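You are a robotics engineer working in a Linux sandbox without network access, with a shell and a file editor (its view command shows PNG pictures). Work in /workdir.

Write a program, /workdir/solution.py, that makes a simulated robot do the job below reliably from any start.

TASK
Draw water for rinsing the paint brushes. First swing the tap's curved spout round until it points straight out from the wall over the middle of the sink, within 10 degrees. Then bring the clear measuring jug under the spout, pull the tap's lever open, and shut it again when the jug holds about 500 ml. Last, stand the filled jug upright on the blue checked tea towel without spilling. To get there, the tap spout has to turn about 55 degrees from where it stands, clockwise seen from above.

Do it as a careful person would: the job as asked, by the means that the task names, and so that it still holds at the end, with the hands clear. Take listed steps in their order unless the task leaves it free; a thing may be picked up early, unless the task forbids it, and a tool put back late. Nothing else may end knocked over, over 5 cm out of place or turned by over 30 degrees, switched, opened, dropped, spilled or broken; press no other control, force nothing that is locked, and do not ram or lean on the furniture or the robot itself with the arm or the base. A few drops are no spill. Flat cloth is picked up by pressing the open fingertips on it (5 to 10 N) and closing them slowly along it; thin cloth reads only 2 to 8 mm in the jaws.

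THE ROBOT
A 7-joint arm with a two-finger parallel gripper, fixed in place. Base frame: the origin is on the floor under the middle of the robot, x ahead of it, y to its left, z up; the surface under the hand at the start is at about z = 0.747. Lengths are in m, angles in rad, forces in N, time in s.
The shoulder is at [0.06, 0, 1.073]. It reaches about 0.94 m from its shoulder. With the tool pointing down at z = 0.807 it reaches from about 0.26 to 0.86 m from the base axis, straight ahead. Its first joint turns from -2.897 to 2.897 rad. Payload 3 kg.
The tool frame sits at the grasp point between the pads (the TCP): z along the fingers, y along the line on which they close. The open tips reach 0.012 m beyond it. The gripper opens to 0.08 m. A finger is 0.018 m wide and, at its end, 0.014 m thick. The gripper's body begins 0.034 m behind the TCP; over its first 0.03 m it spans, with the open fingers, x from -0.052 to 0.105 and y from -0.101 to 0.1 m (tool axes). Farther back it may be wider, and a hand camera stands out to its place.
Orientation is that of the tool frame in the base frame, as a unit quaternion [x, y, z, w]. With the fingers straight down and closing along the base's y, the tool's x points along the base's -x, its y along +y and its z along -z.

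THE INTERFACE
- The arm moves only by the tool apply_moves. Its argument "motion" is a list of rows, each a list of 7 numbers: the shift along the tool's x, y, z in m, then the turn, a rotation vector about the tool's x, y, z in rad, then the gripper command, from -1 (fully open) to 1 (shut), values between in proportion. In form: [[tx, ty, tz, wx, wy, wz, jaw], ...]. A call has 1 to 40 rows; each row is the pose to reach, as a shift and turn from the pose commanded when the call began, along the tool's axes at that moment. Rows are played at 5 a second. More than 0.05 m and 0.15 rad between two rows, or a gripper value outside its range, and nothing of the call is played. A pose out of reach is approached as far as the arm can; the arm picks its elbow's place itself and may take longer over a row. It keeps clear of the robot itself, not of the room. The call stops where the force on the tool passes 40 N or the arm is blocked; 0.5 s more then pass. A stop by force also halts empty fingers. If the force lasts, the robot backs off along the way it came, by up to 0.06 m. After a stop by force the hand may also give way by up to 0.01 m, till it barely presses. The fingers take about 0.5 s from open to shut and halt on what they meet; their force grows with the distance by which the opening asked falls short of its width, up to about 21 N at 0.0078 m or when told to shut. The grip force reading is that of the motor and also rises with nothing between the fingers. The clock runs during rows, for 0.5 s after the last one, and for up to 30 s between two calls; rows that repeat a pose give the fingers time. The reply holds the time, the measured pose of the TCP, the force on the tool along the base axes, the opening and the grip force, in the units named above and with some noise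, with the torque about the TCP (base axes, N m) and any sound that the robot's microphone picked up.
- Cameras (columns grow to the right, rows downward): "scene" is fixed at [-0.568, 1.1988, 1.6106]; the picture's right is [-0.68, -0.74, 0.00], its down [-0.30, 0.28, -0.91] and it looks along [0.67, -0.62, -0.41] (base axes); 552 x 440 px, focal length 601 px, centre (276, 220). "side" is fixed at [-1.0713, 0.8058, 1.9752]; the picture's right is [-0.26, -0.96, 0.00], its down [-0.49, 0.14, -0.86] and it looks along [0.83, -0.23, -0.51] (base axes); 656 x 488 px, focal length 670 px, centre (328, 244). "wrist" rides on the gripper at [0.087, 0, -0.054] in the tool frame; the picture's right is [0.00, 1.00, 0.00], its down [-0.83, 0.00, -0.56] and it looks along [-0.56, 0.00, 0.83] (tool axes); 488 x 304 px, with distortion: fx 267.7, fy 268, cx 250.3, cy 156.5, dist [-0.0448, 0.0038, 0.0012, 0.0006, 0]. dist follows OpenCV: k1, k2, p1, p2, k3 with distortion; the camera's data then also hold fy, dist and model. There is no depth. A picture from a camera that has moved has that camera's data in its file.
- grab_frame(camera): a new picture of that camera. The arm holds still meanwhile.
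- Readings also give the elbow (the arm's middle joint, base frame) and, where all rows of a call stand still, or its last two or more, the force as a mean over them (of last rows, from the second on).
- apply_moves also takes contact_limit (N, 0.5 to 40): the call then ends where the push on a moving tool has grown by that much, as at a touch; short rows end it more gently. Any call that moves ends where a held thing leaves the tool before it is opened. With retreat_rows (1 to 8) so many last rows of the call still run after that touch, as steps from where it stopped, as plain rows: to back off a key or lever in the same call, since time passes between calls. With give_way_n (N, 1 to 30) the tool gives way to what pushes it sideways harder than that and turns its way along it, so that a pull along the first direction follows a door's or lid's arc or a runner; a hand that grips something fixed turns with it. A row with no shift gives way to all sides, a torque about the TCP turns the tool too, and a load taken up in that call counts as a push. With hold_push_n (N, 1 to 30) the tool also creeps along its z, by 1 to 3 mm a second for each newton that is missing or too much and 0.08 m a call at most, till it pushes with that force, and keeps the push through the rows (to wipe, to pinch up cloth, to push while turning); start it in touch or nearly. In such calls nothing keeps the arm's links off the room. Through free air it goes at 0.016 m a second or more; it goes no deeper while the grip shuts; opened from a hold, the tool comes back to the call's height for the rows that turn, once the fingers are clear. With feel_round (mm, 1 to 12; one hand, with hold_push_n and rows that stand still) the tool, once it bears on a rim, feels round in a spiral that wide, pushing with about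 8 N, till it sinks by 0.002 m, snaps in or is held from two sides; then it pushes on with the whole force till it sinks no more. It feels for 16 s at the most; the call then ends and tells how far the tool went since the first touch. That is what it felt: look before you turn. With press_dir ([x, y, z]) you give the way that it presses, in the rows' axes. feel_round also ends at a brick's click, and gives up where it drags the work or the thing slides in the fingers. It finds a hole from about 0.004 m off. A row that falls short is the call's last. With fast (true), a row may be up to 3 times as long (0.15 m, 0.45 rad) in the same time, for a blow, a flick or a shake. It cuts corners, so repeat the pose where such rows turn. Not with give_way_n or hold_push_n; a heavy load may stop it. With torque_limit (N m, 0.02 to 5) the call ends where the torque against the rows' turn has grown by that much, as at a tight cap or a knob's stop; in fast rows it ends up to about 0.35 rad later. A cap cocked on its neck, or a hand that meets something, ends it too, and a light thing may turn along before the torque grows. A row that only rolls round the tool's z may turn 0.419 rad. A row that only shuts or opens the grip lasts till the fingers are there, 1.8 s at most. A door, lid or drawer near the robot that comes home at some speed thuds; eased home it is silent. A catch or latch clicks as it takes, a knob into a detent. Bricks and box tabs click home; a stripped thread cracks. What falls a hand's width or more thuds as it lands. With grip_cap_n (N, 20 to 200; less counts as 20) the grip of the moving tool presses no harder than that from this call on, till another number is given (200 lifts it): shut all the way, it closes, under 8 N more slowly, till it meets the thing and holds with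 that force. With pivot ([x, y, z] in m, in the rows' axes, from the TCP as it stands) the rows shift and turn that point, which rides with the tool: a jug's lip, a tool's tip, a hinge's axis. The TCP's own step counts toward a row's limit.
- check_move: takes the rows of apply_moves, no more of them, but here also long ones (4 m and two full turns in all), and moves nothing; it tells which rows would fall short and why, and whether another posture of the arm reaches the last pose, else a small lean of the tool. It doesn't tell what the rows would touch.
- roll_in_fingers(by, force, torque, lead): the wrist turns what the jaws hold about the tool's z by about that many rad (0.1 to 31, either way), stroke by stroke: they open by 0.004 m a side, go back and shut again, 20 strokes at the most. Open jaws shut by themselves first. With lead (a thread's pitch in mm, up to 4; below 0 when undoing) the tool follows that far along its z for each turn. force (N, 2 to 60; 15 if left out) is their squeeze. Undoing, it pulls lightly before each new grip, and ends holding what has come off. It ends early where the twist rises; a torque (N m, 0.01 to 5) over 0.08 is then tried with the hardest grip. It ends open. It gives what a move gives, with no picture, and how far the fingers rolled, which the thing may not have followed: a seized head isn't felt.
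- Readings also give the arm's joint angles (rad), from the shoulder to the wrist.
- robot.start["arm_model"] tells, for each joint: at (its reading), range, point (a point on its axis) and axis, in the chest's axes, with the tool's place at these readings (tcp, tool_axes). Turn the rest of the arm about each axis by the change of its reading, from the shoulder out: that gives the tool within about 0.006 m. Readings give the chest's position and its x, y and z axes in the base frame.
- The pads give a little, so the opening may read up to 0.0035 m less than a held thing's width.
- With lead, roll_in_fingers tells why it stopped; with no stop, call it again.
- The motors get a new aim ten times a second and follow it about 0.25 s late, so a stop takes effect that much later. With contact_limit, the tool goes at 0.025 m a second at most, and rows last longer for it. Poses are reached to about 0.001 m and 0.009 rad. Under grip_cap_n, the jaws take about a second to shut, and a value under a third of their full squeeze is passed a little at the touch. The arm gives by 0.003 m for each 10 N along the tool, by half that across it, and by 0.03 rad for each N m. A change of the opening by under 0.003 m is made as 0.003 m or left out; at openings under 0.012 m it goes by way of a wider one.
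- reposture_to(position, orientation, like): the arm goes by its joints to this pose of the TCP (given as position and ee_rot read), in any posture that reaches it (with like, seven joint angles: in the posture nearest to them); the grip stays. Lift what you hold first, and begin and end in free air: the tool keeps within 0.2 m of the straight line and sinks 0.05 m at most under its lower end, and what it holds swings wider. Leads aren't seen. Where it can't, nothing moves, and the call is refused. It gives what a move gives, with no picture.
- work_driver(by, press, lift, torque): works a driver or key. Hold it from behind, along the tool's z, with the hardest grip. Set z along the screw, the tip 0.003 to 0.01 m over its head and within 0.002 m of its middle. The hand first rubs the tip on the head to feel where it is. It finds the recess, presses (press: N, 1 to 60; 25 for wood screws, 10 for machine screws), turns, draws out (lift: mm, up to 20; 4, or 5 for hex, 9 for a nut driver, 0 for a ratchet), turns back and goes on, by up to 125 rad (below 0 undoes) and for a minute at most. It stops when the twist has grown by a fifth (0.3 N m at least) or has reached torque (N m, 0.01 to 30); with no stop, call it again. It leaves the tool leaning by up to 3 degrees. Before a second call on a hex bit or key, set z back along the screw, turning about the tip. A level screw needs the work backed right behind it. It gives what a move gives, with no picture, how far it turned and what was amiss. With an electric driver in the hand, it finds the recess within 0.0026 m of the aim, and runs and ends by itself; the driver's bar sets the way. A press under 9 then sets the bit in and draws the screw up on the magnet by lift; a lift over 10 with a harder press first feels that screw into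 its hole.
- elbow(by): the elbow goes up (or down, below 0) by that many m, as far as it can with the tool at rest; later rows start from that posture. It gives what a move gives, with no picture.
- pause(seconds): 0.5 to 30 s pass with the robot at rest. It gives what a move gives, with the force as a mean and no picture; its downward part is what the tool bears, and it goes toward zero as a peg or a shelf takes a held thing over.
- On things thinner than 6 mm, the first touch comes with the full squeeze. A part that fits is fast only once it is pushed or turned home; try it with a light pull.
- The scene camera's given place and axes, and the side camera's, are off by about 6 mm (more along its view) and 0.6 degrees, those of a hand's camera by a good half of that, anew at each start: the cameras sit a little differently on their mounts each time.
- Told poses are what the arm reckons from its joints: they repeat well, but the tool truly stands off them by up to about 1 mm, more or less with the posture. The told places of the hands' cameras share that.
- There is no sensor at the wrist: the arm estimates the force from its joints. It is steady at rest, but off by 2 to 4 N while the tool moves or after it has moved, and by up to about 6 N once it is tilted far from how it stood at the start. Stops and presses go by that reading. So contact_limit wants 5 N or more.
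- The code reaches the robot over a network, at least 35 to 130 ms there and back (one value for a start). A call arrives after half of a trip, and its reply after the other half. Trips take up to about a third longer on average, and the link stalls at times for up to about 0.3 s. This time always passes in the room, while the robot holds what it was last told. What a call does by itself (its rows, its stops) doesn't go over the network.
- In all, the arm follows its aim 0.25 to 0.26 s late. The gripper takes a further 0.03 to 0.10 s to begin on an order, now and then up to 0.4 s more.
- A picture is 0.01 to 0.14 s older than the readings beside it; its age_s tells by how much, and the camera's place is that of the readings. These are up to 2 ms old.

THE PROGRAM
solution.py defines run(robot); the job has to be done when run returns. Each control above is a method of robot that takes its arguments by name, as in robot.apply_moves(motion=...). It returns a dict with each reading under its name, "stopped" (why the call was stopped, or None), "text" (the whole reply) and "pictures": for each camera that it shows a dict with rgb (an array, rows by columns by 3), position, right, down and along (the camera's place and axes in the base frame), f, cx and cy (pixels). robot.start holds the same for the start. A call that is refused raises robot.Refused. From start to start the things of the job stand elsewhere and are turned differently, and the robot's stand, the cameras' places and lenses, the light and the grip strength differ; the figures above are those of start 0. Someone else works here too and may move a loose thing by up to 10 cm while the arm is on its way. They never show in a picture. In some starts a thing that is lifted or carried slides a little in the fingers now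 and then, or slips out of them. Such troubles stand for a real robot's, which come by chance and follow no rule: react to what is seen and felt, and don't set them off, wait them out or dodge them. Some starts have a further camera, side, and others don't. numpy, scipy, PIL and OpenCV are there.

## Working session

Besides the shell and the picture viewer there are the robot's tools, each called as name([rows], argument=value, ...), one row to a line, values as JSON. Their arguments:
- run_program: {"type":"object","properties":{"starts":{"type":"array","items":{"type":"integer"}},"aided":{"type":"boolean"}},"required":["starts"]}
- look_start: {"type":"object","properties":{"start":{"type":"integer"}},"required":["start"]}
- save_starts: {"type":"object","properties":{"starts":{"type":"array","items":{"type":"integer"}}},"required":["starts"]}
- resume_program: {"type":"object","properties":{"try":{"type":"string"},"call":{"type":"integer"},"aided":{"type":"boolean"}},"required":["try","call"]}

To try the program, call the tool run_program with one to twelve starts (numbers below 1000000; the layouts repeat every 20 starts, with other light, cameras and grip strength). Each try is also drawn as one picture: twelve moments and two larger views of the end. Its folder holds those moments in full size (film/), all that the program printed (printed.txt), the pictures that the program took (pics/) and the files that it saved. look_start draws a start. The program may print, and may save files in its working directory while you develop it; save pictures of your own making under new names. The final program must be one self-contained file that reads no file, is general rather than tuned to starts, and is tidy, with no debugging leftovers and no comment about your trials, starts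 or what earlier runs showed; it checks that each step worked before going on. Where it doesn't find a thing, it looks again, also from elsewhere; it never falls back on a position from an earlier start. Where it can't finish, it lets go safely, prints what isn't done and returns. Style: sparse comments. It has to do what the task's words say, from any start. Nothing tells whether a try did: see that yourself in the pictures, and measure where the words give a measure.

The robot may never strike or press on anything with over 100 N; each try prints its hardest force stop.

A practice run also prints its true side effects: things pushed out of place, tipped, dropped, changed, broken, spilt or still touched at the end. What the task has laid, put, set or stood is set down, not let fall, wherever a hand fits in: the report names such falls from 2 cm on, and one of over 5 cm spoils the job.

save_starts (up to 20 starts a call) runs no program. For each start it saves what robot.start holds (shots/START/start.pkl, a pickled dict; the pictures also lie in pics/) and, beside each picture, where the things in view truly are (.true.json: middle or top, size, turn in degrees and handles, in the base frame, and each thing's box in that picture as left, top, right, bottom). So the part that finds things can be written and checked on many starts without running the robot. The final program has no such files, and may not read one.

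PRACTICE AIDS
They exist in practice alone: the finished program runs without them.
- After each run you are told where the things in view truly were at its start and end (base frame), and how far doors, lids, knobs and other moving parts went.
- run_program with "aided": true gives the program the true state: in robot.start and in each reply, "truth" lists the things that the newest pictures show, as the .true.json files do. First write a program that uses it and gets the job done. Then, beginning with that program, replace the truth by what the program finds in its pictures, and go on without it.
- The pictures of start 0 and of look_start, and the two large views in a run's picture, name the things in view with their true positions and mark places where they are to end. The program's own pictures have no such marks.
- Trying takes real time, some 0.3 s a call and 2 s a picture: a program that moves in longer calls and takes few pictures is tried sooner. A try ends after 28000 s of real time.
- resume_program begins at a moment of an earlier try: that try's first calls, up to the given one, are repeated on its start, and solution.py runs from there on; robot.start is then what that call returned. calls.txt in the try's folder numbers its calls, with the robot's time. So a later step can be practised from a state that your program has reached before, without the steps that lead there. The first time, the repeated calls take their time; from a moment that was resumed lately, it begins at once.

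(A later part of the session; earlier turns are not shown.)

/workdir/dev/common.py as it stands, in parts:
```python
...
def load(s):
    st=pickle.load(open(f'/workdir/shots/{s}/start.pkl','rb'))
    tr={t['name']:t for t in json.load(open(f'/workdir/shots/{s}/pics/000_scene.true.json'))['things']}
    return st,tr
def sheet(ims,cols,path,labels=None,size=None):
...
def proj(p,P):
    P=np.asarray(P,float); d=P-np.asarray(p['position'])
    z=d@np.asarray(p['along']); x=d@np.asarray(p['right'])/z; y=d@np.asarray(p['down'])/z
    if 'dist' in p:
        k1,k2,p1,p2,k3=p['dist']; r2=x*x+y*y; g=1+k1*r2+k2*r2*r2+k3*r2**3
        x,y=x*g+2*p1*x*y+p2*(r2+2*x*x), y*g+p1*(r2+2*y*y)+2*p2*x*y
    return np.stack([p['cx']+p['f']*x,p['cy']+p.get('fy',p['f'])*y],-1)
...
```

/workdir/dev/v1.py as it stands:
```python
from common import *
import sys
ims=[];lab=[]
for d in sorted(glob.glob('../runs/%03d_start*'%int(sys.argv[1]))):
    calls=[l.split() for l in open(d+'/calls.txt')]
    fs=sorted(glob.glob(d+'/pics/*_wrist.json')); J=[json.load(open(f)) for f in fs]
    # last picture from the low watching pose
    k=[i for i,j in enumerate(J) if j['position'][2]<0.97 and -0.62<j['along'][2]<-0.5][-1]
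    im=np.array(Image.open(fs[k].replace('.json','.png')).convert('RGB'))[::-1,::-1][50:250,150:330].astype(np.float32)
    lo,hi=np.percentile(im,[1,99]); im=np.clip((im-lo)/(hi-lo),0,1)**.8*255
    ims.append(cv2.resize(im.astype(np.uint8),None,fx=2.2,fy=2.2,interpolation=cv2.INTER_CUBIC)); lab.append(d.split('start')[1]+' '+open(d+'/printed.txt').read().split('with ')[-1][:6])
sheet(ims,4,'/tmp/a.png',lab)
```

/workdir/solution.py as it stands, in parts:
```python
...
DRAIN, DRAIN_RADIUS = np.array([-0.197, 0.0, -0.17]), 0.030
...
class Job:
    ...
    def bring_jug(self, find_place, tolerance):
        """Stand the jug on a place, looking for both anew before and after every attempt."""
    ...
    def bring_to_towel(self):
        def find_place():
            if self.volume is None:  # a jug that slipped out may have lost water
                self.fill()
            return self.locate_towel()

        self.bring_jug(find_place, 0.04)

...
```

View /tmp/a036.png

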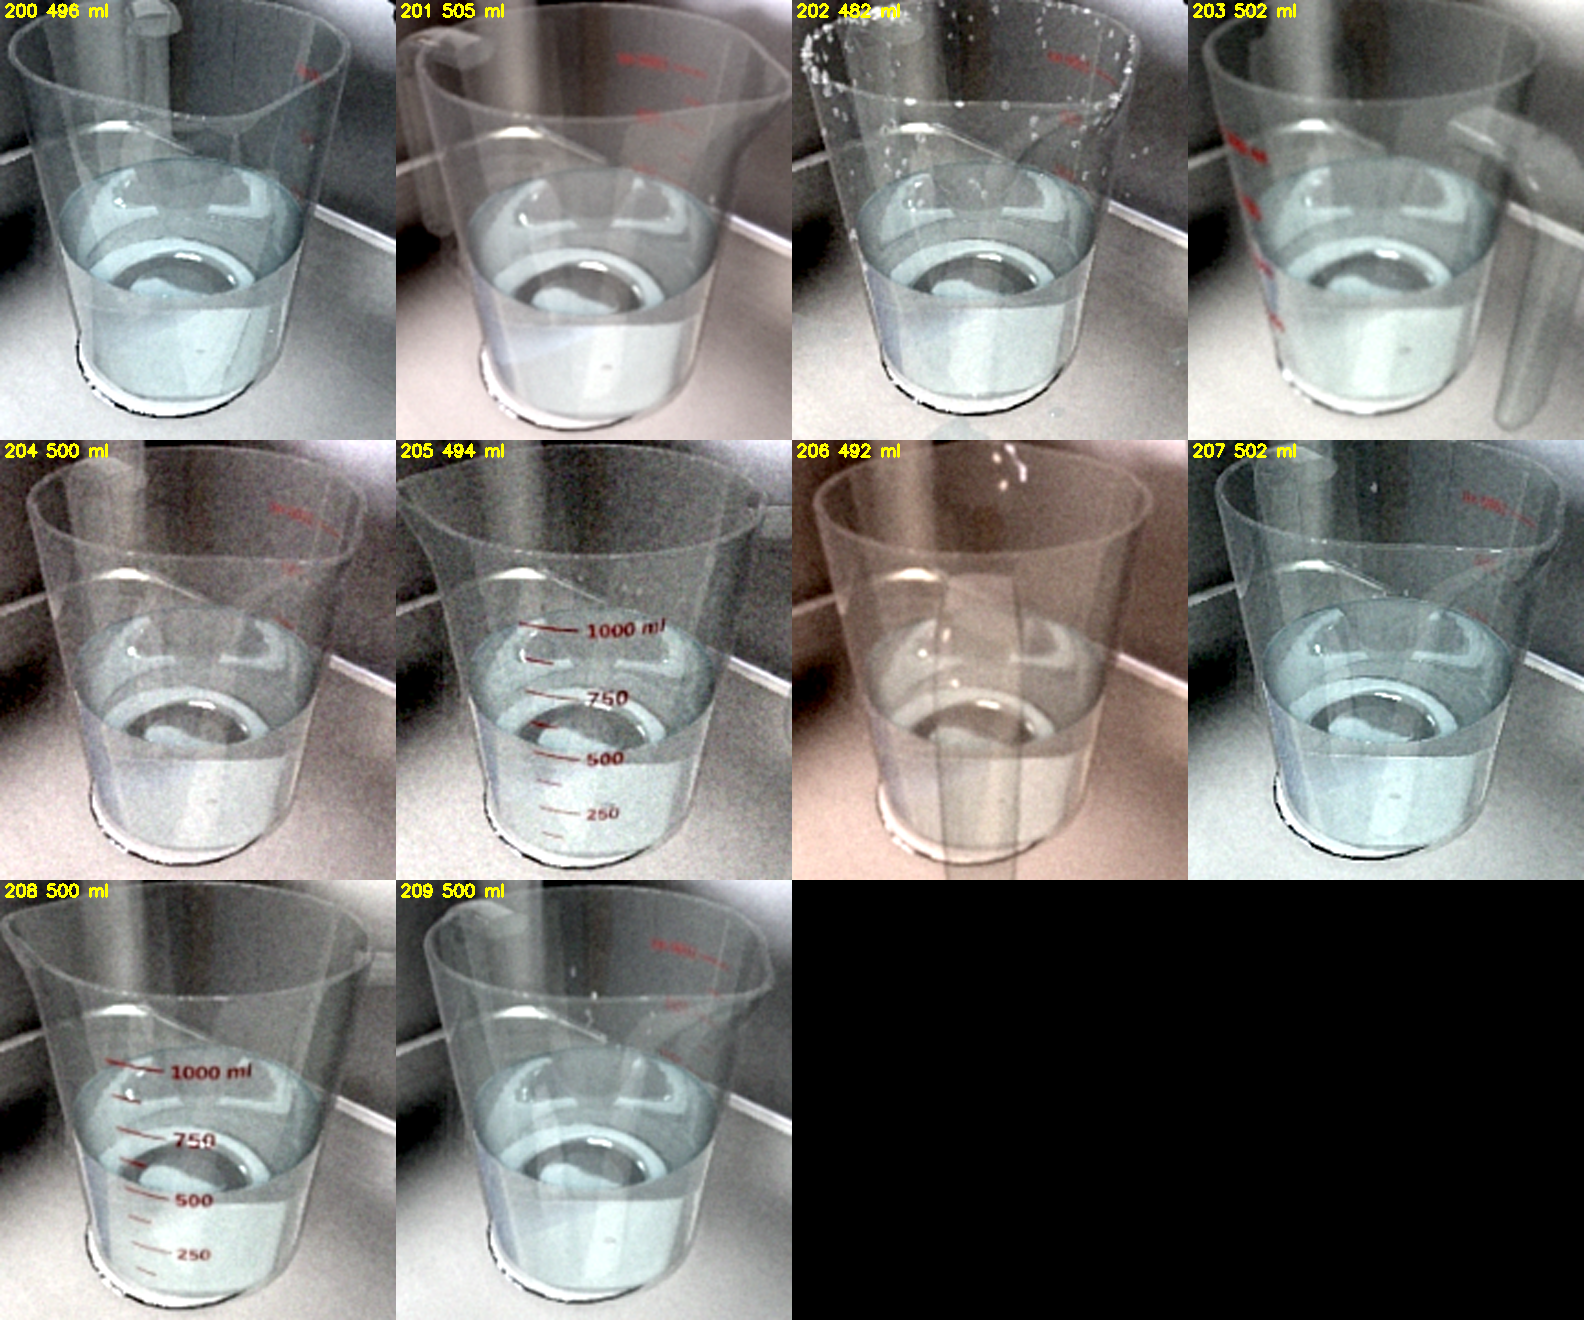

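View /workdir/runs/036_start202/film.png

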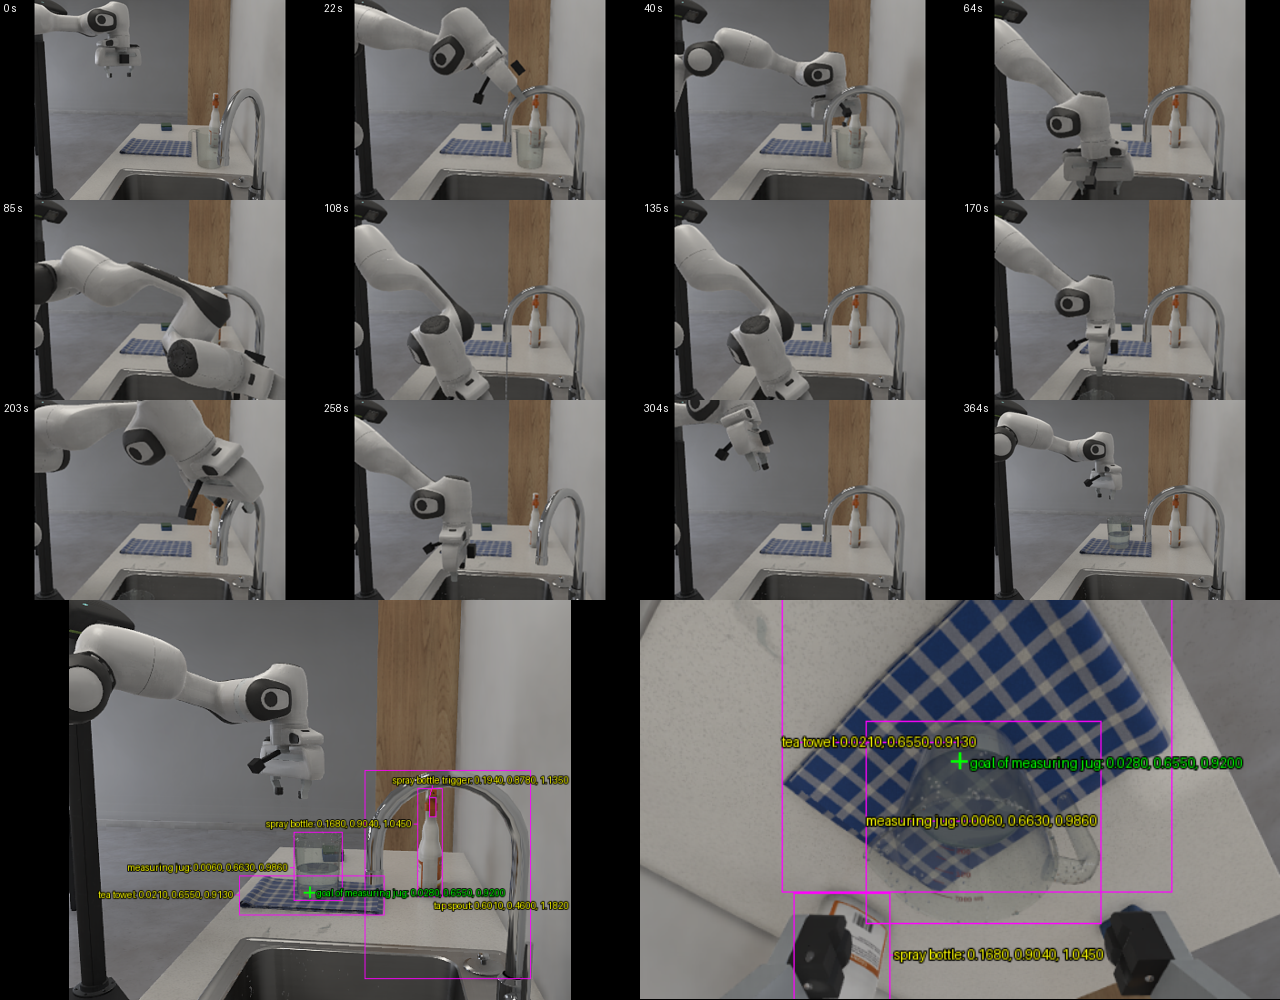

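```bash
cd /workdir/runs/036_start202; ls; cut -c1-110 calls.txt | sed -n 60,253p
```

```text
calls.txt
film
film.png
pics
printed.txt
solution.py
60 89.9 s apply_moves
61 91.4 s apply_moves
62 92.4 s apply_moves
63 95.3 s apply_moves
64 95.4 s grab_frame
65 96.5 s pause
66 96.5 s grab_frame
67 97.6 s pause
68 97.7 s grab_frame
69 98.7 s pause
70 98.8 s grab_frame
71 99.9 s pause
72 99.9 s grab_frame
73 101.0 s pause
74 101.1 s grab_frame
75 102.2 s pause
76 102.2 s grab_frame
77 103.3 s pause
78 103.3 s grab_frame
79 104.4 s pause
80 104.5 s grab_frame
81 105.6 s pause
82 105.6 s grab_frame
83 106.7 s pause
84 106.7 s grab_frame
85 107.8 s pause
86 107.9 s grab_frame
87 109.0 s pause
88 109.0 s grab_frame
89 110.1 s pause
90 113.3 s apply_moves
91 115.0 s pause
92 116.8 s apply_moves
93 118.7 s apply_moves
94 120.5 s apply_moves
95 122.2 s apply_moves
96 124.2 s apply_moves
97 126.1 s apply_moves
98 127.0 s reposture_to
99 128.5 s pause
100 128.6 s grab_frame
101 134.5 s pause
102 134.6 s grab_frame
103 136.8 s reposture_to
104 139.1 s reposture_to
105 139.1 s grab_frame
106 140.4 s reposture_to
107 142.2 s reposture_to
108 142.2 s grab_frame
109 145.8 s reposture_to
110 147.0 s reposture_to
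111 147.1 s grab_frame
112 148.2 s apply_moves
113 150.9 s apply_moves
114 152.9 s apply_moves
115 152.9 s grab_frame
116 154.1 s apply_moves
117 154.1 s grab_frame
118 155.7 s apply_moves
119 155.7 s grab_frame
120 157.5 s apply_moves
121 158.6 s apply_moves
122 160.0 s apply_moves
123 161.1 s apply_moves
124 162.4 s reposture_to
125 163.9 s reposture_to
126 165.1 s reposture_to
127 166.6 s pause
128 166.7 s grab_frame
129 169.7 s reposture_to
130 169.8 s grab_frame
131 171.4 s reposture_to
132 171.4 s grab_frame
133 173.9 s reposture_to
134 173.9 s grab_frame
135 176.4 s reposture_to
136 176.4 s grab_frame
137 180.7 s reposture_to
138 180.7 s grab_frame
139 183.4 s reposture_to
140 183.4 s grab_frame
141 185.8 s reposture_to
142 185.8 s grab_frame
143 189.5 s reposture_to
144 189.6 s grab_frame
145 191.6 s reposture_to
146 194.9 s apply_moves
147 196.5 s apply_moves
148 200.8 s apply_moves
149 202.8 s apply_moves
150 203.9 s apply_moves
151 206.0 s reposture_to
152 206.1 s grab_frame
153 208.1 s reposture_to
154 208.1 s grab_frame
155 210.6 s reposture_to
156 210.6 s grab_frame
157 213.0 s reposture_to
158 213.1 s grab_frame
159 217.1 s reposture_to
160 217.1 s grab_frame
161 219.6 s reposture_to
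162 219.7 s grab_frame
163 222.0 s reposture_to
164 222.0 s grab_frame
165 226.1 s reposture_to
166 226.2 s grab_frame
167 228.9 s reposture_to
168 228.9 s grab_frame
169 231.2 s reposture_to
170 231.3 s grab_frame
171 234.9 s reposture_to
172 235.0 s grab_frame
173 240.2 s reposture_to
174 240.3 s grab_frame
175 241.4 s apply_moves
176 244.2 s apply_moves
177 246.1 s apply_moves
178 246.2 s grab_frame
179 247.3 s apply_moves
180 247.4 s grab_frame
181 250.2 s apply_moves
182 251.4 s apply_moves
183 252.7 s apply_moves
184 253.9 s apply_moves
185 258.1 s reposture_to
186 258.1 s grab_frame
187 263.8 s reposture_to
188 263.9 s grab_frame
189 265.5 s apply_moves
190 268.2 s apply_moves
191 270.1 s apply_moves
192 270.2 s grab_frame
193 271.4 s apply_moves
194 273.1 s apply_moves
195 276.9 s apply_moves
196 278.4 s apply_moves
197 279.8 s apply_moves
198 280.7 s apply_moves
199 286.2 s reposture_to
200 286.2 s grab_frame
201 288.2 s reposture_to
202 288.2 s grab_frame
203 290.5 s reposture_to
204 293.9 s apply_moves
205 295.4 s apply_moves
206 299.6 s apply_moves
207 301.1 s apply_moves
208 302.3 s apply_moves
209 303.8 s reposture_to
210 303.9 s grab_frame
211 306.8 s reposture_to
212 308.4 s pause
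213 308.4 s grab_frame
214 314.3 s pause
215 314.3 s grab_frame
216 316.6 s reposture_to
217 318.9 s reposture_to
218 318.9 s grab_frame
219 320.3 s reposture_to
220 322.1 s reposture_to
221 322.1 s grab_frame
222 325.9 s reposture_to
223 327.1 s reposture_to
224 327.1 s grab_frame
225 328.8 s apply_moves
226 331.6 s apply_moves
227 333.5 s apply_moves
228 333.6 s grab_frame
229 334.7 s apply_moves
230 334.8 s grab_frame
231 336.4 s apply_moves
232 336.4 s grab_frame
233 338.6 s apply_moves
234 338.6 s grab_frame
235 341.0 s apply_moves
236 341.0 s grab_frame
237 344.4 s apply_moves
238 344.4 s grab_frame
239 348.2 s apply_moves
240 349.5 s apply_moves
241 351.0 s apply_moves
242 352.4 s apply_moves
243 353.3 s apply_moves
244 355.6 s reposture_to
245 355.7 s grab_frame
246 357.1 s reposture_to
247 357.1 s grab_frame
248 359.4 s reposture_to
249 359.4 s grab_frame
250 362.0 s reposture_to
251 362.0 s grab_frame
252 363.5 s reposture_to
253 363.5 s grab_frame
```

```bash
cd /workdir/dev; python3 v1.py 037; cp /tmp/a.png /tmp/a037.png; ls ../runs/036_start202/pics | grep png | tr '\n' ' '; python3 - <<'E'
from common import *
d='../runs/036_start202'
calls=[l.split() for l in open(d+'/calls.txt')]
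g=[c for c in calls if c[-1]=='grab_frame']
fs=sorted(glob.glob(d+'/pics/*.png'))
print(len(g),len(fs))
print([c[0] for c in g])
E
```

```text
000_scene.png 000_side.png 000_wrist.png 001_wrist.png 002_scene.png 004_wrist.png 007_wrist.png 009_wrist.png 019_wrist.png 022_wrist.png 024_wrist.png 027_wrist.png 029_wrist.png 034_wrist.png 037_wrist.png 039_wrist.png 041_wrist.png 044_wrist.png 046_wrist.png 048_wrist.png 057_wrist.png 059_wrist.png 063_wrist.png 066_wrist.png 068_wrist.png 078_wrist.png 081_wrist.png 083_wrist.png 085_wrist.png 087_wrist.png 089_wrist.png 092_wrist.png 094_wrist.png 096_wrist.png 098_wrist.png 100_wrist.png 103_wrist.png 105_wrist.png 119_wrist.png 122_wrist.png 125_wrist.png 129_wrist.png 132_wrist.png 137_wrist.png 139_wrist.png 141_wrist.png 151_wrist.png 154_wrist.png 156_wrist.png 158_wrist.png 160_wrist.png 163_wrist.png 165_wrist.png 167_wrist.png 169_wrist.png 179_wrist.png 181_wrist.png 183_wrist.png 185_wrist.png 188_wrist.png 190_wrist.png 192_wrist.png 194_wrist.png 197_wrist.png 199_wrist.png 201_wrist.png 203_wrist.png 208_wrist.png 210_wrist.png 217_wrist.png 219_wrist.png 223_wrist.png 232_wrist.png 235_wrist.png 244_wrist.png 247_wrist.png 249_wrist.png 252_wrist.png 256_wrist.png 259_wrist.png 263_wrist.png 265_wrist.png 267_wrist.png 270_wrist.png 272_wrist.png 274_wrist.png 281_wrist.png 284_wrist.png 286_wrist.png 288_wrist.png 290_wrist.png 88 91
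['1', '2', '4', '6', '8', '16', '18', '20', '22', '24', '28', '30', '32', '34', '36', '38', '40', '47', '49', '52', '54', '56', '64', '66', '68', '70', '72', '74', '76', '78', '80', '82', '84', '86', '88', '100', '102', '105', '108', '111', '115', '117', '119', '128', '130', '132', '134', '136', '138', '140', '142', '144', '152', '154', '156', '158', '160', '162', '164', '166', '168', '170', '172', '174', '178', '180', '186', '188', '192', '200', '202', '210', '213', '215', '218', '221', '224', '228', '230', '232', '234', '236', '238', '245', '247', '249', '251', '253']
```

View /tmp/a037.png

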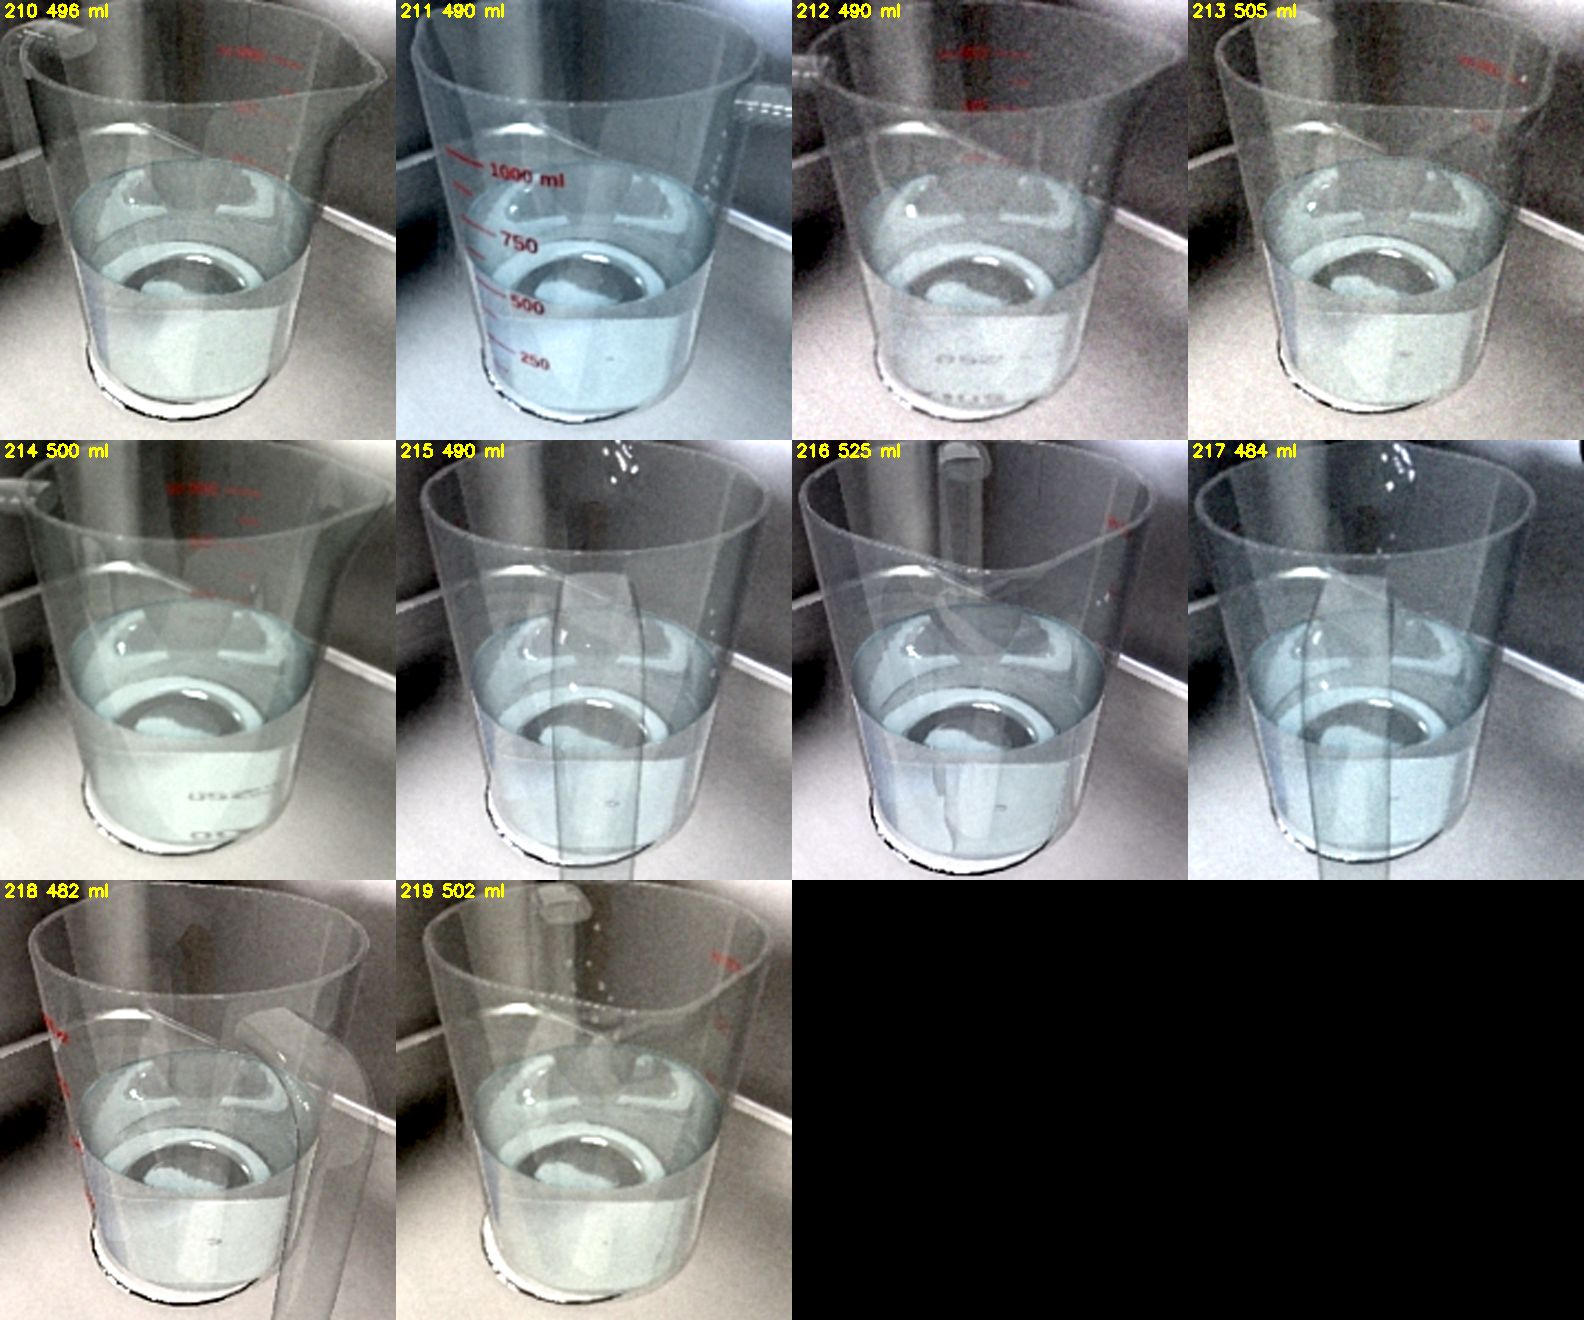

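```bash
cd /workdir/dev; python3 - <<'E'
from common import *
d='../runs/036_start202'
calls=[l.split() for l in open(d+'/calls.txt')]
g=[c for c in calls if c[-1]=='grab_frame']
fs=sorted(glob.glob(d+'/pics/*.png'))[3:]
m={int(c[0]):f for c,f in zip(g,fs)}
ks=[102,115,117,119,128,130,144,178,180,186,192,230]
ims=[np.array(Image.open(m[k]).convert('RGB'))[::-1,::-1].copy() for k in ks]
for k in ks: print(k,json.load(open(m[k].replace('.png','.json')))['position'])
sheet(ims,3,'/tmp/a.png',[str(k) for k in ks])
E
```

```text
102 [0.5148, 0.169, 0.9509]
115 [0.5347, 0.2698, 0.913]
117 [0.5343, 0.2701, 0.957]
119 [0.4529, 0.2902, 0.9822]
128 [0.5145, 0.1687, 0.9506]
130 [0.3025, 0.272, 1.0572]
144 [0.2333, 0.2114, 1.1285]
178 [0.4565, 0.3272, 0.8806]
180 [0.4555, 0.3268, 0.924]
186 [0.3209, 0.2492, 1.0567]
192 [0.3891, 0.4415, 0.8965]
230 [0.5298, 0.2733, 0.9567]
```

View /tmp/a.png

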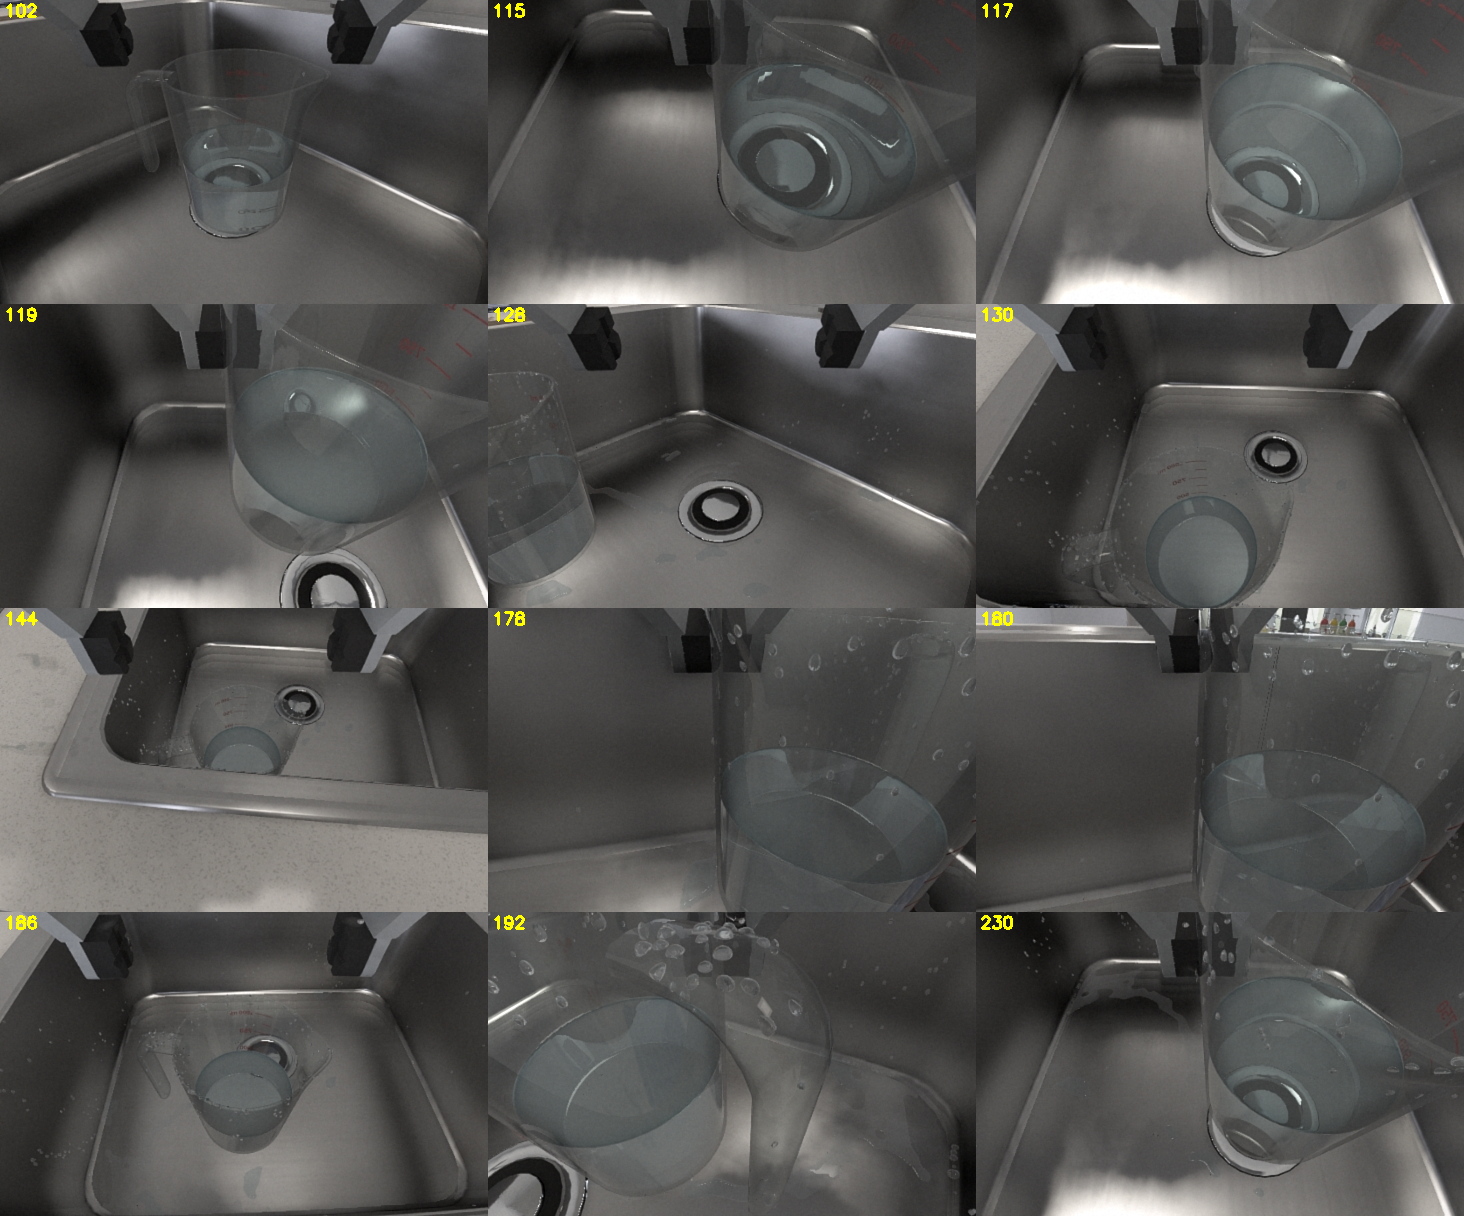

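```bash
cd /workdir/dev; cp ../solution.py final_v2.py; ls; cat mk.sh; cat rec.py; cat cs.py; for f in inj*.py; do echo "## $f"; head -c 1500 $f; done
```

```text
a.py
b.py
c.py
clr.py
common.py
cs.py
dv.py
e1.py
e2.py
e3.py
e4.py
e5.py
final_v1.py
final_v2.py
inj1.py
inj2.py
inj3.py
inj4.py
inj5.py
inj6.py
inj7.py
kin.py
lib0.py
lib1.py
mk.sh
old
p1.py
p1b.py
p2.py
p3.py
p4.py
p5.py
pr.sh
rec.py
sc.png
sd.png
sh.py
sm.py
t.png
t1.py
t10.py
t11.py
t12.py
t13.py
t14.py
t15.py
t16.py
t17.py
t18.py
t19.py
t2.png
t2.py
t20.py
t21.py
t22.py
t23.py
t3.py
t30.py
t31.py
t32.py
t33.py
t34.py
t35.py
t36.py
t37.py
t38.py
t4.py
t40.py
t41.py
t42.py
t43.py
t44.py
t45.py
t46.py
t47.py
t48.py
t49.py
t5.py
t6.py
t7.py
t8.py
t9.py
v1.py
wr.png
cd /workdir/dev; cat p1.py p1b.py p2.py p3.py p4.py p5.py $1 > ../solution.py; python3 -c "import ast;ast.parse(open('../solution.py').read())"


import pickle, sys, traceback
_run, _Job = run, Job
_LOG = []
def log(*a): _LOG.append(' '.join(map(str, a)))
class Job(_Job):
    def __init__(s, robot):
        super().__init__(robot); robot.job = s
class Recorder:
    def __init__(s, robot):
        s.r, s.start, s.Refused, s.shots, s.last, s.job, s.n = robot, robot.start, robot.Refused, [], robot.start, None, 0
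        s.frame = None; s.truth(robot.start)
    def where(s):
        return '/'.join(f.name for f in traceback.extract_stack() if hasattr(_Job, f.name) and f.name != '__init__')
    def truth(s, r):
        T = r.get('truth'); T = T['things'] if isinstance(T, dict) else T
        if not T: return ''
        T = {t['name']: t for t in T}
        if s.frame is None and 'tap spout' in T:
            t = T['tap spout']; d = np.array(t['handles'][0]) - t['pivot']
            a = radians(round((np.degrees(np.arctan2(d[1], d[0])) - t['now'] + 180) / 45) * 45)
            s.frame = np.array([*t['pivot'][:2], .91]), turn(a * Z), a
        o, R, a = s.frame; out = ''
        if 'measuring jug' in T:
            J = T['measuring jug']; y = radians(J['yaw']); c = np.array(J['centre']) - .0175 * level_dir(y); c[2] = J['foot_top_z'][0]
            out += ' JUG %s yaw %.0f tilt %s' % (((c - o) @ R * 1e3).round().astype(int), np.degrees(wrap(y - a)), J['tilt'])
        for k in ('tap spout', 'tap lever'):
            if k in T: out += ' %s %s' % (k[4:], T[k].get('now'))
        if 'tea towel' in T: out += ' towel %s' % ((np.array(T['tea towel']['centre']) - o) @ R * 1e3)[:2].round().astype(int)
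        return out
    def __getattr__(s, name):
        def call(**k):
            s.n += 1
            try: r = getattr(s.r, name)(**k)
            except s.Refused as e:
                log('#%d REFUSED' % s.n, name, e); raise
            j = s.job; A = j.arm
            if name == 'grab_frame':
                p = dict(r['pictures'][k['camera']]); p.update(tag='%d %s' % (len(s.shots), s.where().split('/')[-2 if s.where().endswith('shoot') else -1]), truth=r.get('truth'), clock=s.last['clock'], tcp=s.last['position'], rot=s.last['ee_rot'], opening=s.last['opening'], origin=A.origin, basis=A.basis, mount=A.mount, foot=j.foot, hold=j.hold, where=s.where())
                s.shots.append(p); log('#%d   pic %d %s%s' % (s.n, len(s.shots) - 1, s.where(), s.truth(r)))
            else:
                s.last = r
                log('#%d %.1f %s %s p%s F%s op%.1f q%s%s%s' % (s.n, r['clock'], s.where().split('/')[-1], name[:5], ((np.array(r['position']) - A.origin) @ A.basis * 1e3).round().astype(int), (np.array(r['contact_force']) @ A.basis).round().astype(int), r['opening'] * 1e3, np.round(r['joint angles'], 2).tolist() if 'lever' in s.where() else '%.1f' % r['joint angles'][2],
                      (' STOP ' + str(r['stopped'])[:90] if r['stopped'] else '') + (s.truth(r) if s.where().split('/')[-1] in ('carry', 'set_down', 'let_go', 'work_lever', 'shut_lever') else ''), ''.join(' TXT ' + l[:120] for l in r['text'].split('\n') if 'reach' in l or 'sound' in l.lower() or 'heard' in l)))
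            return r
        return call
def _logged(name, show):
    f = globals()[name]
    def g(*a, **k):
        r = f(*a, **k); log('      =', name, show(r)); return r
    globals()[name] = g
_mm = lambda v: None if v is None else (np.asarray(v) * 1e3).round(1)
_logged('find_jug', lambda r: (_mm(r[0]), round(float(r[1]), 2)))
_logged('find_lever', _mm); _logged('fit_jug', _mm); _logged('find_bottle', _mm); _logged('find_volume', lambda r: round(float(r)))
_logged('find_handle', lambda r: round(np.degrees(wrap(r))))
_logged('find_swing', lambda r: r if r is None else round(np.degrees(r), 1))
_logged('find_towel', lambda r: (_mm(r[0]), round(float(r[1]), 3)))
_logged('pad_is_veiled', lambda r: r)
_logged('search_sink', lambda r: r[0])
_logged('find_mount_error', lambda r: r and _mm(r[0]))
_logged('fit_bench', lambda r: (_mm(r[0]), round(np.degrees(r[1]), 2), np.degrees(Rotation.from_matrix(r[2]).as_rotvec()).round(2), round(r[3], 2)))
def run(robot):
    np.set_printoptions(suppress=True, legacy='1.25'); rec = Recorder(robot)
    try: _run(rec)
    finally:
        if rec.frame: log('FRAME ERR', _mm((rec.job.arm.origin - rec.frame[0]) @ rec.frame[1]), round(np.degrees(Rotation.from_matrix(rec.job.arm.basis.T @ rec.frame[1]).as_rotvec()[2]), 2))
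        pickle.dump(rec.shots, open('shots.pkl', 'wb')); open('log.txt', 'w').write('\n'.join(_LOG) + '\n')
import glob,re,sys
for f in sorted(glob.glob('../runs/%03d_*/log.txt'%int(sys.argv[1]))):
    out=''
    for l in open(f):
        m=re.match(r'#\d+ [\d.]+ carry apply p\[\s*(-?\d+)\s+(-?\d+)\s+(-?\d+)\].*JUG \[\s*(-?\d+)\s+(-?\d+)\s+(-?\d+)\] yaw -?\d+ tilt (\d+)',l)
        if m: out+=' %d%s'%(int(m[3])-int(m[6]), '/%s'%m[7] if int(m[7])>2 else '')
        elif 'pad_is_veiled' in l: out+='+' if 'True' in l else '-'
        elif 'SHALLOW' in l: out+=' {%s}'%' '.join(l.split()[1:])
        elif 'let_go' in l and not out.endswith('|'):
            t=re.search(r'tilt (\d+)',l); out+=' t%s|'%(t[1] if t else '?')
    print(f[12:-8],out)
## inj1.py

# fault injection: under-fill, then a lost jug during flow
_J2 = Job
class Job(_J2):
    n = 0
    def watch_level(s):
        s.n += 1
        if s.n == 1:
            s.arm.move(BESIDE_TAP, s.watch, jaw=WIDE); s.arm.look(); return 0.0
        return super().watch_level() - 4.5
## inj2.py

# fault injection: drop at a stop of a carry
_J2 = Job
class Job(_J2):
    n = 0
    def carry(s, stops):
        s.n += 1
        key = round(float(s.arm.origin[1]), 1)
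        mode = {0.5: (1, 2), 0.4: (2, 2), -0.1: (2, 3), -0.2: (1, 1)}.get(key, (2, 2))
        if s.n == mode[0]:
            super().carry(stops[:mode[1] + 1]); s.arm.set_jaw(0.016, 3); s.arm.set_jaw(0, 3); log('DROP', key, mode)
            if not s.holding: return
        super().carry(stops)
## inj3.py

# fault injection
_J3 = Job
class Job(_J3):
    def __init__(s, robot):
        super().__init__(robot); s.used = 0
        T = robot.start['truth']; T = T['things'] if isinstance(T, dict) else T
        yaw = round([t for t in T if t['name'] == 'measuring jug'][0]['yaw'])
        s.mode = {105: 'E', -8: 'E', 121: 'B', -92: 'E', -38: 'B', 126: 'B', -159: 'E', 177: 'B'}[yaw]; log('MODE', s.mode)
    def plan_move(s, goal, leans, leeway):
        if s.mode == 'A' and s.volume and s.used < 2:
            s.used += 1; return None
        if s.mode == 'B' and s.volume and s.used < 2:
            s.used += 1
            return None if s.used == 1 else super().plan_move(goal + [0.03, -0.05, 0], [28, 35], leeway)
        return super().plan_move(goal, leans, leeway)
    def watch_level(s):
        if s.mode == 'E' and not s.used:
            s.used = 1; return 0.0
        return super().watch_level()
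    def carry(s, stops):
        n = {'C': 0 if s.volume else None, 'D': 1, 'F': 4 if s.volume else None}.get(s.mode)
        if n is not None and not s.used:
            s.used = 1; super().carry(stops[:n]); s.arm.set_jaw(0.016, 3); s.arm.set_jaw(0, 3); log('DROP', s.holding)
            if not s.holding: return
        super().carry(stops)
## inj4.py

# fault injection: shallow grips that stand for slides, noticed at a random stop
_J4 = Job
class Job(_J4):
    def __init__(s, robot):
        super().__init__(robot); s.rng = np.random.default_rng(int(robot.start['pictures']['wrist']['rgb'].sum())); s.last = 0
    def take_jug(s, bearing, hold):
        d = 0 if s.last else s.rng.choice([.02, .026]); s.last = d > .01
        d = min(d, JUG_HEIGHT - hold[0][2]); s.blind = s.rng.choice([1, 1, 2, 3]) if d else 0; log('SHALLOW', _mm(d), s.blind)
        ok = super().take_jug(bearing, shifted(hold, d * Z))
        if ok: s.hold = hold
        return ok
    def pinched_deep(s):
        r = super().pinched_deep(); s.blind -= 1
        return r or s.blind >= 0
## inj5.py

import pickle
def run(robot):
    job = Job(robot); arm = job.arm; out = []
    cam = arm.shoot('scene')[0]; print(cam['position'], cam['along'])
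    place = np.array([0.45, 0.15, 1.15])
    for k in range(8):
        pose = place, hand(radians(-100 + 45 * k))
        q = arm.posture(pose)
        if q is None: continue
        arm.swing_to(pose, q)
        out.append((arm.shoot('scene')[0], arm.measured(), arm.reading['joint angles']))
    pickle.dump((out, {k: v for k, v in robot.start.items()}), open('hand.pkl', 'wb'))
## inj6.py

def _run(robot):
    job = Job(robot); A = job.arm
    A.origin, A.basis, A.mount = np.array([0.6532337044991011, 0.5138968483090804, 0.911139718133829]), np.array([[0.7053261278409002, -0.7088829616974598, 0.0], [0.7088829616974598, 0.7053261278409003, 0.0], [0.0, 0.0, 1.0]]), (np.array([0.0011664727221415512, 5.452199365522589e-05, 0.003319719603319282]), np.array([[0.9999929227983643, 0.00022131574132338563, 0.0037557119867196215], [-0.00020824876173423934, 0.999993925662908, -0.003479262815522833], [-0.003756459188888271, 0.0034784560697076793, 0.9999868945929907]]))
    A.jaw = 0; job.swing = 0.01; job.room.put_spout(0.01); job.volume = 500
    job.hold = rim_grip(-1, 0); job.foot = job.held_pose[0]; job.yaw = radians(56); job.room.put_jug(job.foot, job.yaw)
    print(job.held_pose)
    job.carry([compose(s, job.hold) for s in job.routes(pi, np.array([-.35, .548, .004]))[0]])
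    job.set_down(); job.bring_to_towel(); job.check_all(); print('done', job.volume)
## inj7.py

def _run(robot):
    job = Job(robot); A = job.arm
    A.origin, A.basis, A.mount = np.array([0.6532337044991011, 0.5138968483090804, 0.911139718133829]), np.array([[0.7053261278409002, -0.7088829616974598, 0.0], [0.7088829616974598, 0.7053261278409003, 0.0], [0.0, 0.0, 1.0]]), (np.array([0.0011664727221415512, 5.452199365522589e-05, 0.003319719603319282]), np.array([[0.9999929227983643, 0.00022131574132338563, 0.0037557119867196215], [-0.00020824876173423934, 0.999993925662908, -0.003479262815522833], [-0.003756459188888271, 0.0034784560697076793, 0.9999868945929907]]))
    A.jaw = 0; job.swing = 0.01; job.room.put_spout(0.01); job.volume = 500
    job.hold = rim_grip(-1, 0); job.foot = job.held_pose[0]; job.yaw = radians(56); job.room.put_jug(job.foot, job.yaw)
    job.foot = DRAIN.copy(); job.room.put_jug(job.foot, job.yaw); print('deep', job.pinched_deep())
    job.set_down(); job.bring_to_towel(); job.check_all(); print('done', job.volume)
```

```bash
cd /workdir/dev; sed -i "s/op%.1f q%s%s%s'/op%.1f g%.1f q%s%s%s'/; s/r\['opening'\] \* 1e3, np.round/r['opening'] * 1e3, r['grip_force'], np.round/" rec.py; cat > inj8.py <<'E'

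# margin test: a much heavier jug, carried to and fro
WANTED_ML = 820
_J8 = Job
class Job(_J8):
    def check_all(s):
        for _ in range(2):
            s.bring_jug(lambda: DRAIN, 0.015)
            s.bring_to_towel()
E
sh mk.sh "rec.py inj8.py"; grep -n "grip_force" ../solution.py | cut -c1-80
```

```text
1274:                log('#%d %.1f %s %s p%s F%s op%.1f g%.1f q%s%s%s' % (s.n, r
```

run_program(starts=[33,39,47,202], aided=true)

```text
start 33: the program ran to its end; ended at 520 s after 377 calls; force stops 1, the hardest at 40 N; side effects: none; picture: runs/038_start33/film.png
truly, at the start (base frame, m): tap spout middle [0.67, 0.438, 1.182], turned to 55.0 degrees (shut 0.0, open 60.0); measuring jug middle [0.363, 0.752, 0.982], turned 121.0 degrees; tea towel middle [0.021, 0.655, 0.913], its own corners [[0.22, 0.692, 0.911], [0.215, 0.694, 0.913], [0.211, 0.689, 0.914], [0.208, 0.686, 0.916]], 26% lying open
truly, at the end (base frame, m): tap spout middle [0.601, 0.459, 1.182], turned to 0.4 degrees (shut 0.0, open 60.0); measuring jug middle [0.007, 0.667, 0.986], turned 150.0 degrees; tea towel middle [0.021, 0.655, 0.913], its own corners [[0.22, 0.692, 0.911], [0.215, 0.694, 0.913], [0.211, 0.689, 0.914], [0.208, 0.686, 0.916]], 26% lying open; spray bottle trigger middle [0.194, 0.878, 1.135], turned to -0.0 degrees (shut 0.0, open 20.0); spray bottle middle [0.168, 0.904, 1.045], turned 135.0 degrees
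truly, parts that move: tap spout turns from 0 (shut) to 60 (open) degrees: 55 at the start, 0.4 to 55 on the way, 0.4 at the end; tap lever turns from 0 (shut) to 40 (open) degrees: -0 at the start, -0 to 27.5 on the way, -0 at the end; spray bottle trigger turns from 0 (shut) to 20 (open) degrees: -0 at the start, -0 to -0 on the way, -0 at the end
Done: the jug stands on the towel with 822 ml, the spout is 0 degrees off straight.

start 39: the program ran to its end; ended at 688 s after 502 calls; force stops 1, the hardest at 40 N; side effects: none; picture: runs/038_start39/film.png
truly, at the start (base frame, m): tap spout middle [0.67, 0.438, 1.182], turned to 55.0 degrees (shut 0.0, open 60.0); measuring jug middle [0.372, 0.743, 0.982], turned 126.0 degrees; tea towel middle [0.021, 0.655, 0.913], its own corners [[0.22, 0.692, 0.911], [0.215, 0.694, 0.913], [0.211, 0.689, 0.914], [0.208, 0.686, 0.916]], 26% lying open; spray bottle trigger middle [0.194, 0.878, 1.135], turned to -0.0 degrees (shut 0.0, open 20.0)
truly, at the end (base frame, m): tap spout middle [0.601, 0.46, 1.182], turned to 0.1 degrees (shut 0.0, open 60.0); measuring jug middle [0.012, 0.606, 0.986], turned -143.0 degrees; tea towel middle [0.021, 0.655, 0.913], its own corners [[0.22, 0.692, 0.911], [0.215, 0.694, 0.913], [0.211, 0.689, 0.914], [0.208, 0.685, 0.916]], 26% lying open; spray bottle trigger middle [0.194, 0.878, 1.135], turned to -0.0 degrees (shut 0.0, open 20.0); spray bottle middle [0.168, 0.904, 1.045], turned 135.0 degrees
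truly, parts that move: tap spout turns from 0 (shut) to 60 (open) degrees: 55 at the start, 0.1 to 55 on the way, 0.1 at the end; spray bottle trigger turns from 0 (shut) to 20 (open) degrees: -0 at the start, -0 to -0 on the way, -0 at the end; tap lever turns from 0 (shut) to 40 (open) degrees: -0 at the start, -0 to 27.9 on the way, -0 at the end
Stopped: the jug could not be brought to its place. Not done: the last check.

start 47: the program ran to its end; ended at 370 s after 291 calls; force stops 0; side effects: spilled 15 ml or g; picture: runs/038_start47/film.png
truly, at the start (base frame, m): tap spout middle [0.733, -0.214, 1.182], turned to 55.0 degrees (shut 0.0, open 60.0); measuring jug middle [0.505, 0.232, 0.982], turned 107.0 degrees; tea towel middle [0.428, 0.398, 0.913], its own corners [[0.595, 0.284, 0.911], [0.593, 0.289, 0.913], [0.586, 0.288, 0.914], [0.582, 0.288, 0.916]], 26% lying open
truly, at the end (base frame, m): tap spout middle [0.7, -0.15, 1.182], turned to 0.1 degrees (shut 0.0, open 60.0); measuring jug middle [0.429, 0.418, 0.986], turned 104.0 degrees; tea towel middle [0.428, 0.398, 0.913], its own corners [[0.595, 0.284, 0.911], [0.593, 0.289, 0.913], [0.586, 0.288, 0.914], [0.582, 0.288, 0.916]], 26% lying open; spray bottle trigger middle [0.708, 0.433, 1.135], turned to -0.0 degrees (shut 0.0, open 20.0); spray bottle middle [0.708, 0.47, 1.045], turned 90.0 degrees
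truly, parts that move: tap spout turns from 0 (shut) to 60 (open) degrees: 55 at the start, 0.1 to 55 on the way, 0.1 at the end; tap lever turns from 0 (shut) to 40 (open) degrees: -0 at the start, -0 to 27.8 on the way, -0 at the end; spray bottle trigger turns from 0 (shut) to 20 (open) degrees: -0 at the start, -0 to -0 on the way, -0 at the end
Done: the jug stands on the towel with 834 ml, the spout is 0 degrees off straight.

start 202: the program ran to its end; ended at 366 s after 295 calls; force stops 0; side effects: none; picture: runs/038_start202/film.png
truly, at the start (base frame, m): tap spout middle [0.67, 0.438, 1.182], turned to 55.0 degrees (shut 0.0, open 60.0); measuring jug middle [0.315, 0.687, 0.982], turned -167.0 degrees; tea towel middle [0.021, 0.655, 0.913], its own corners [[0.22, 0.692, 0.911], [0.215, 0.694, 0.913], [0.211, 0.689, 0.914], [0.208, 0.686, 0.916]], 26% lying open
truly, at the end (base frame, m): tap spout middle [0.601, 0.459, 1.182], turned to 0.3 degrees (shut 0.0, open 60.0); measuring jug middle [0.009, 0.652, 0.986], turned -143.0 degrees; tea towel middle [0.021, 0.655, 0.913], its own corners [[0.22, 0.692, 0.911], [0.215, 0.694, 0.913], [0.211, 0.689, 0.914], [0.208, 0.686, 0.916]], 26% lying open; spray bottle trigger middle [0.194, 0.878, 1.135], turned to -0.0 degrees (shut 0.0, open 20.0); spray bottle middle [0.168, 0.904, 1.045], turned 135.0 degrees
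truly, parts that move: tap spout turns from 0 (shut) to 60 (open) degrees: 55 at the start, 0.3 to 55 on the way, 0.3 at the end; tap lever turns from 0 (shut) to 40 (open) degrees: -0 at the start, -0 to 28 on the way, -0 at the end; spray bottle trigger turns from 0 (shut) to 20 (open) degrees: -0 at the start, -0 to -0 on the way, -0 at the end
Done: the jug stands on the towel with 839 ml, the spout is 0 degrees off straight.
```

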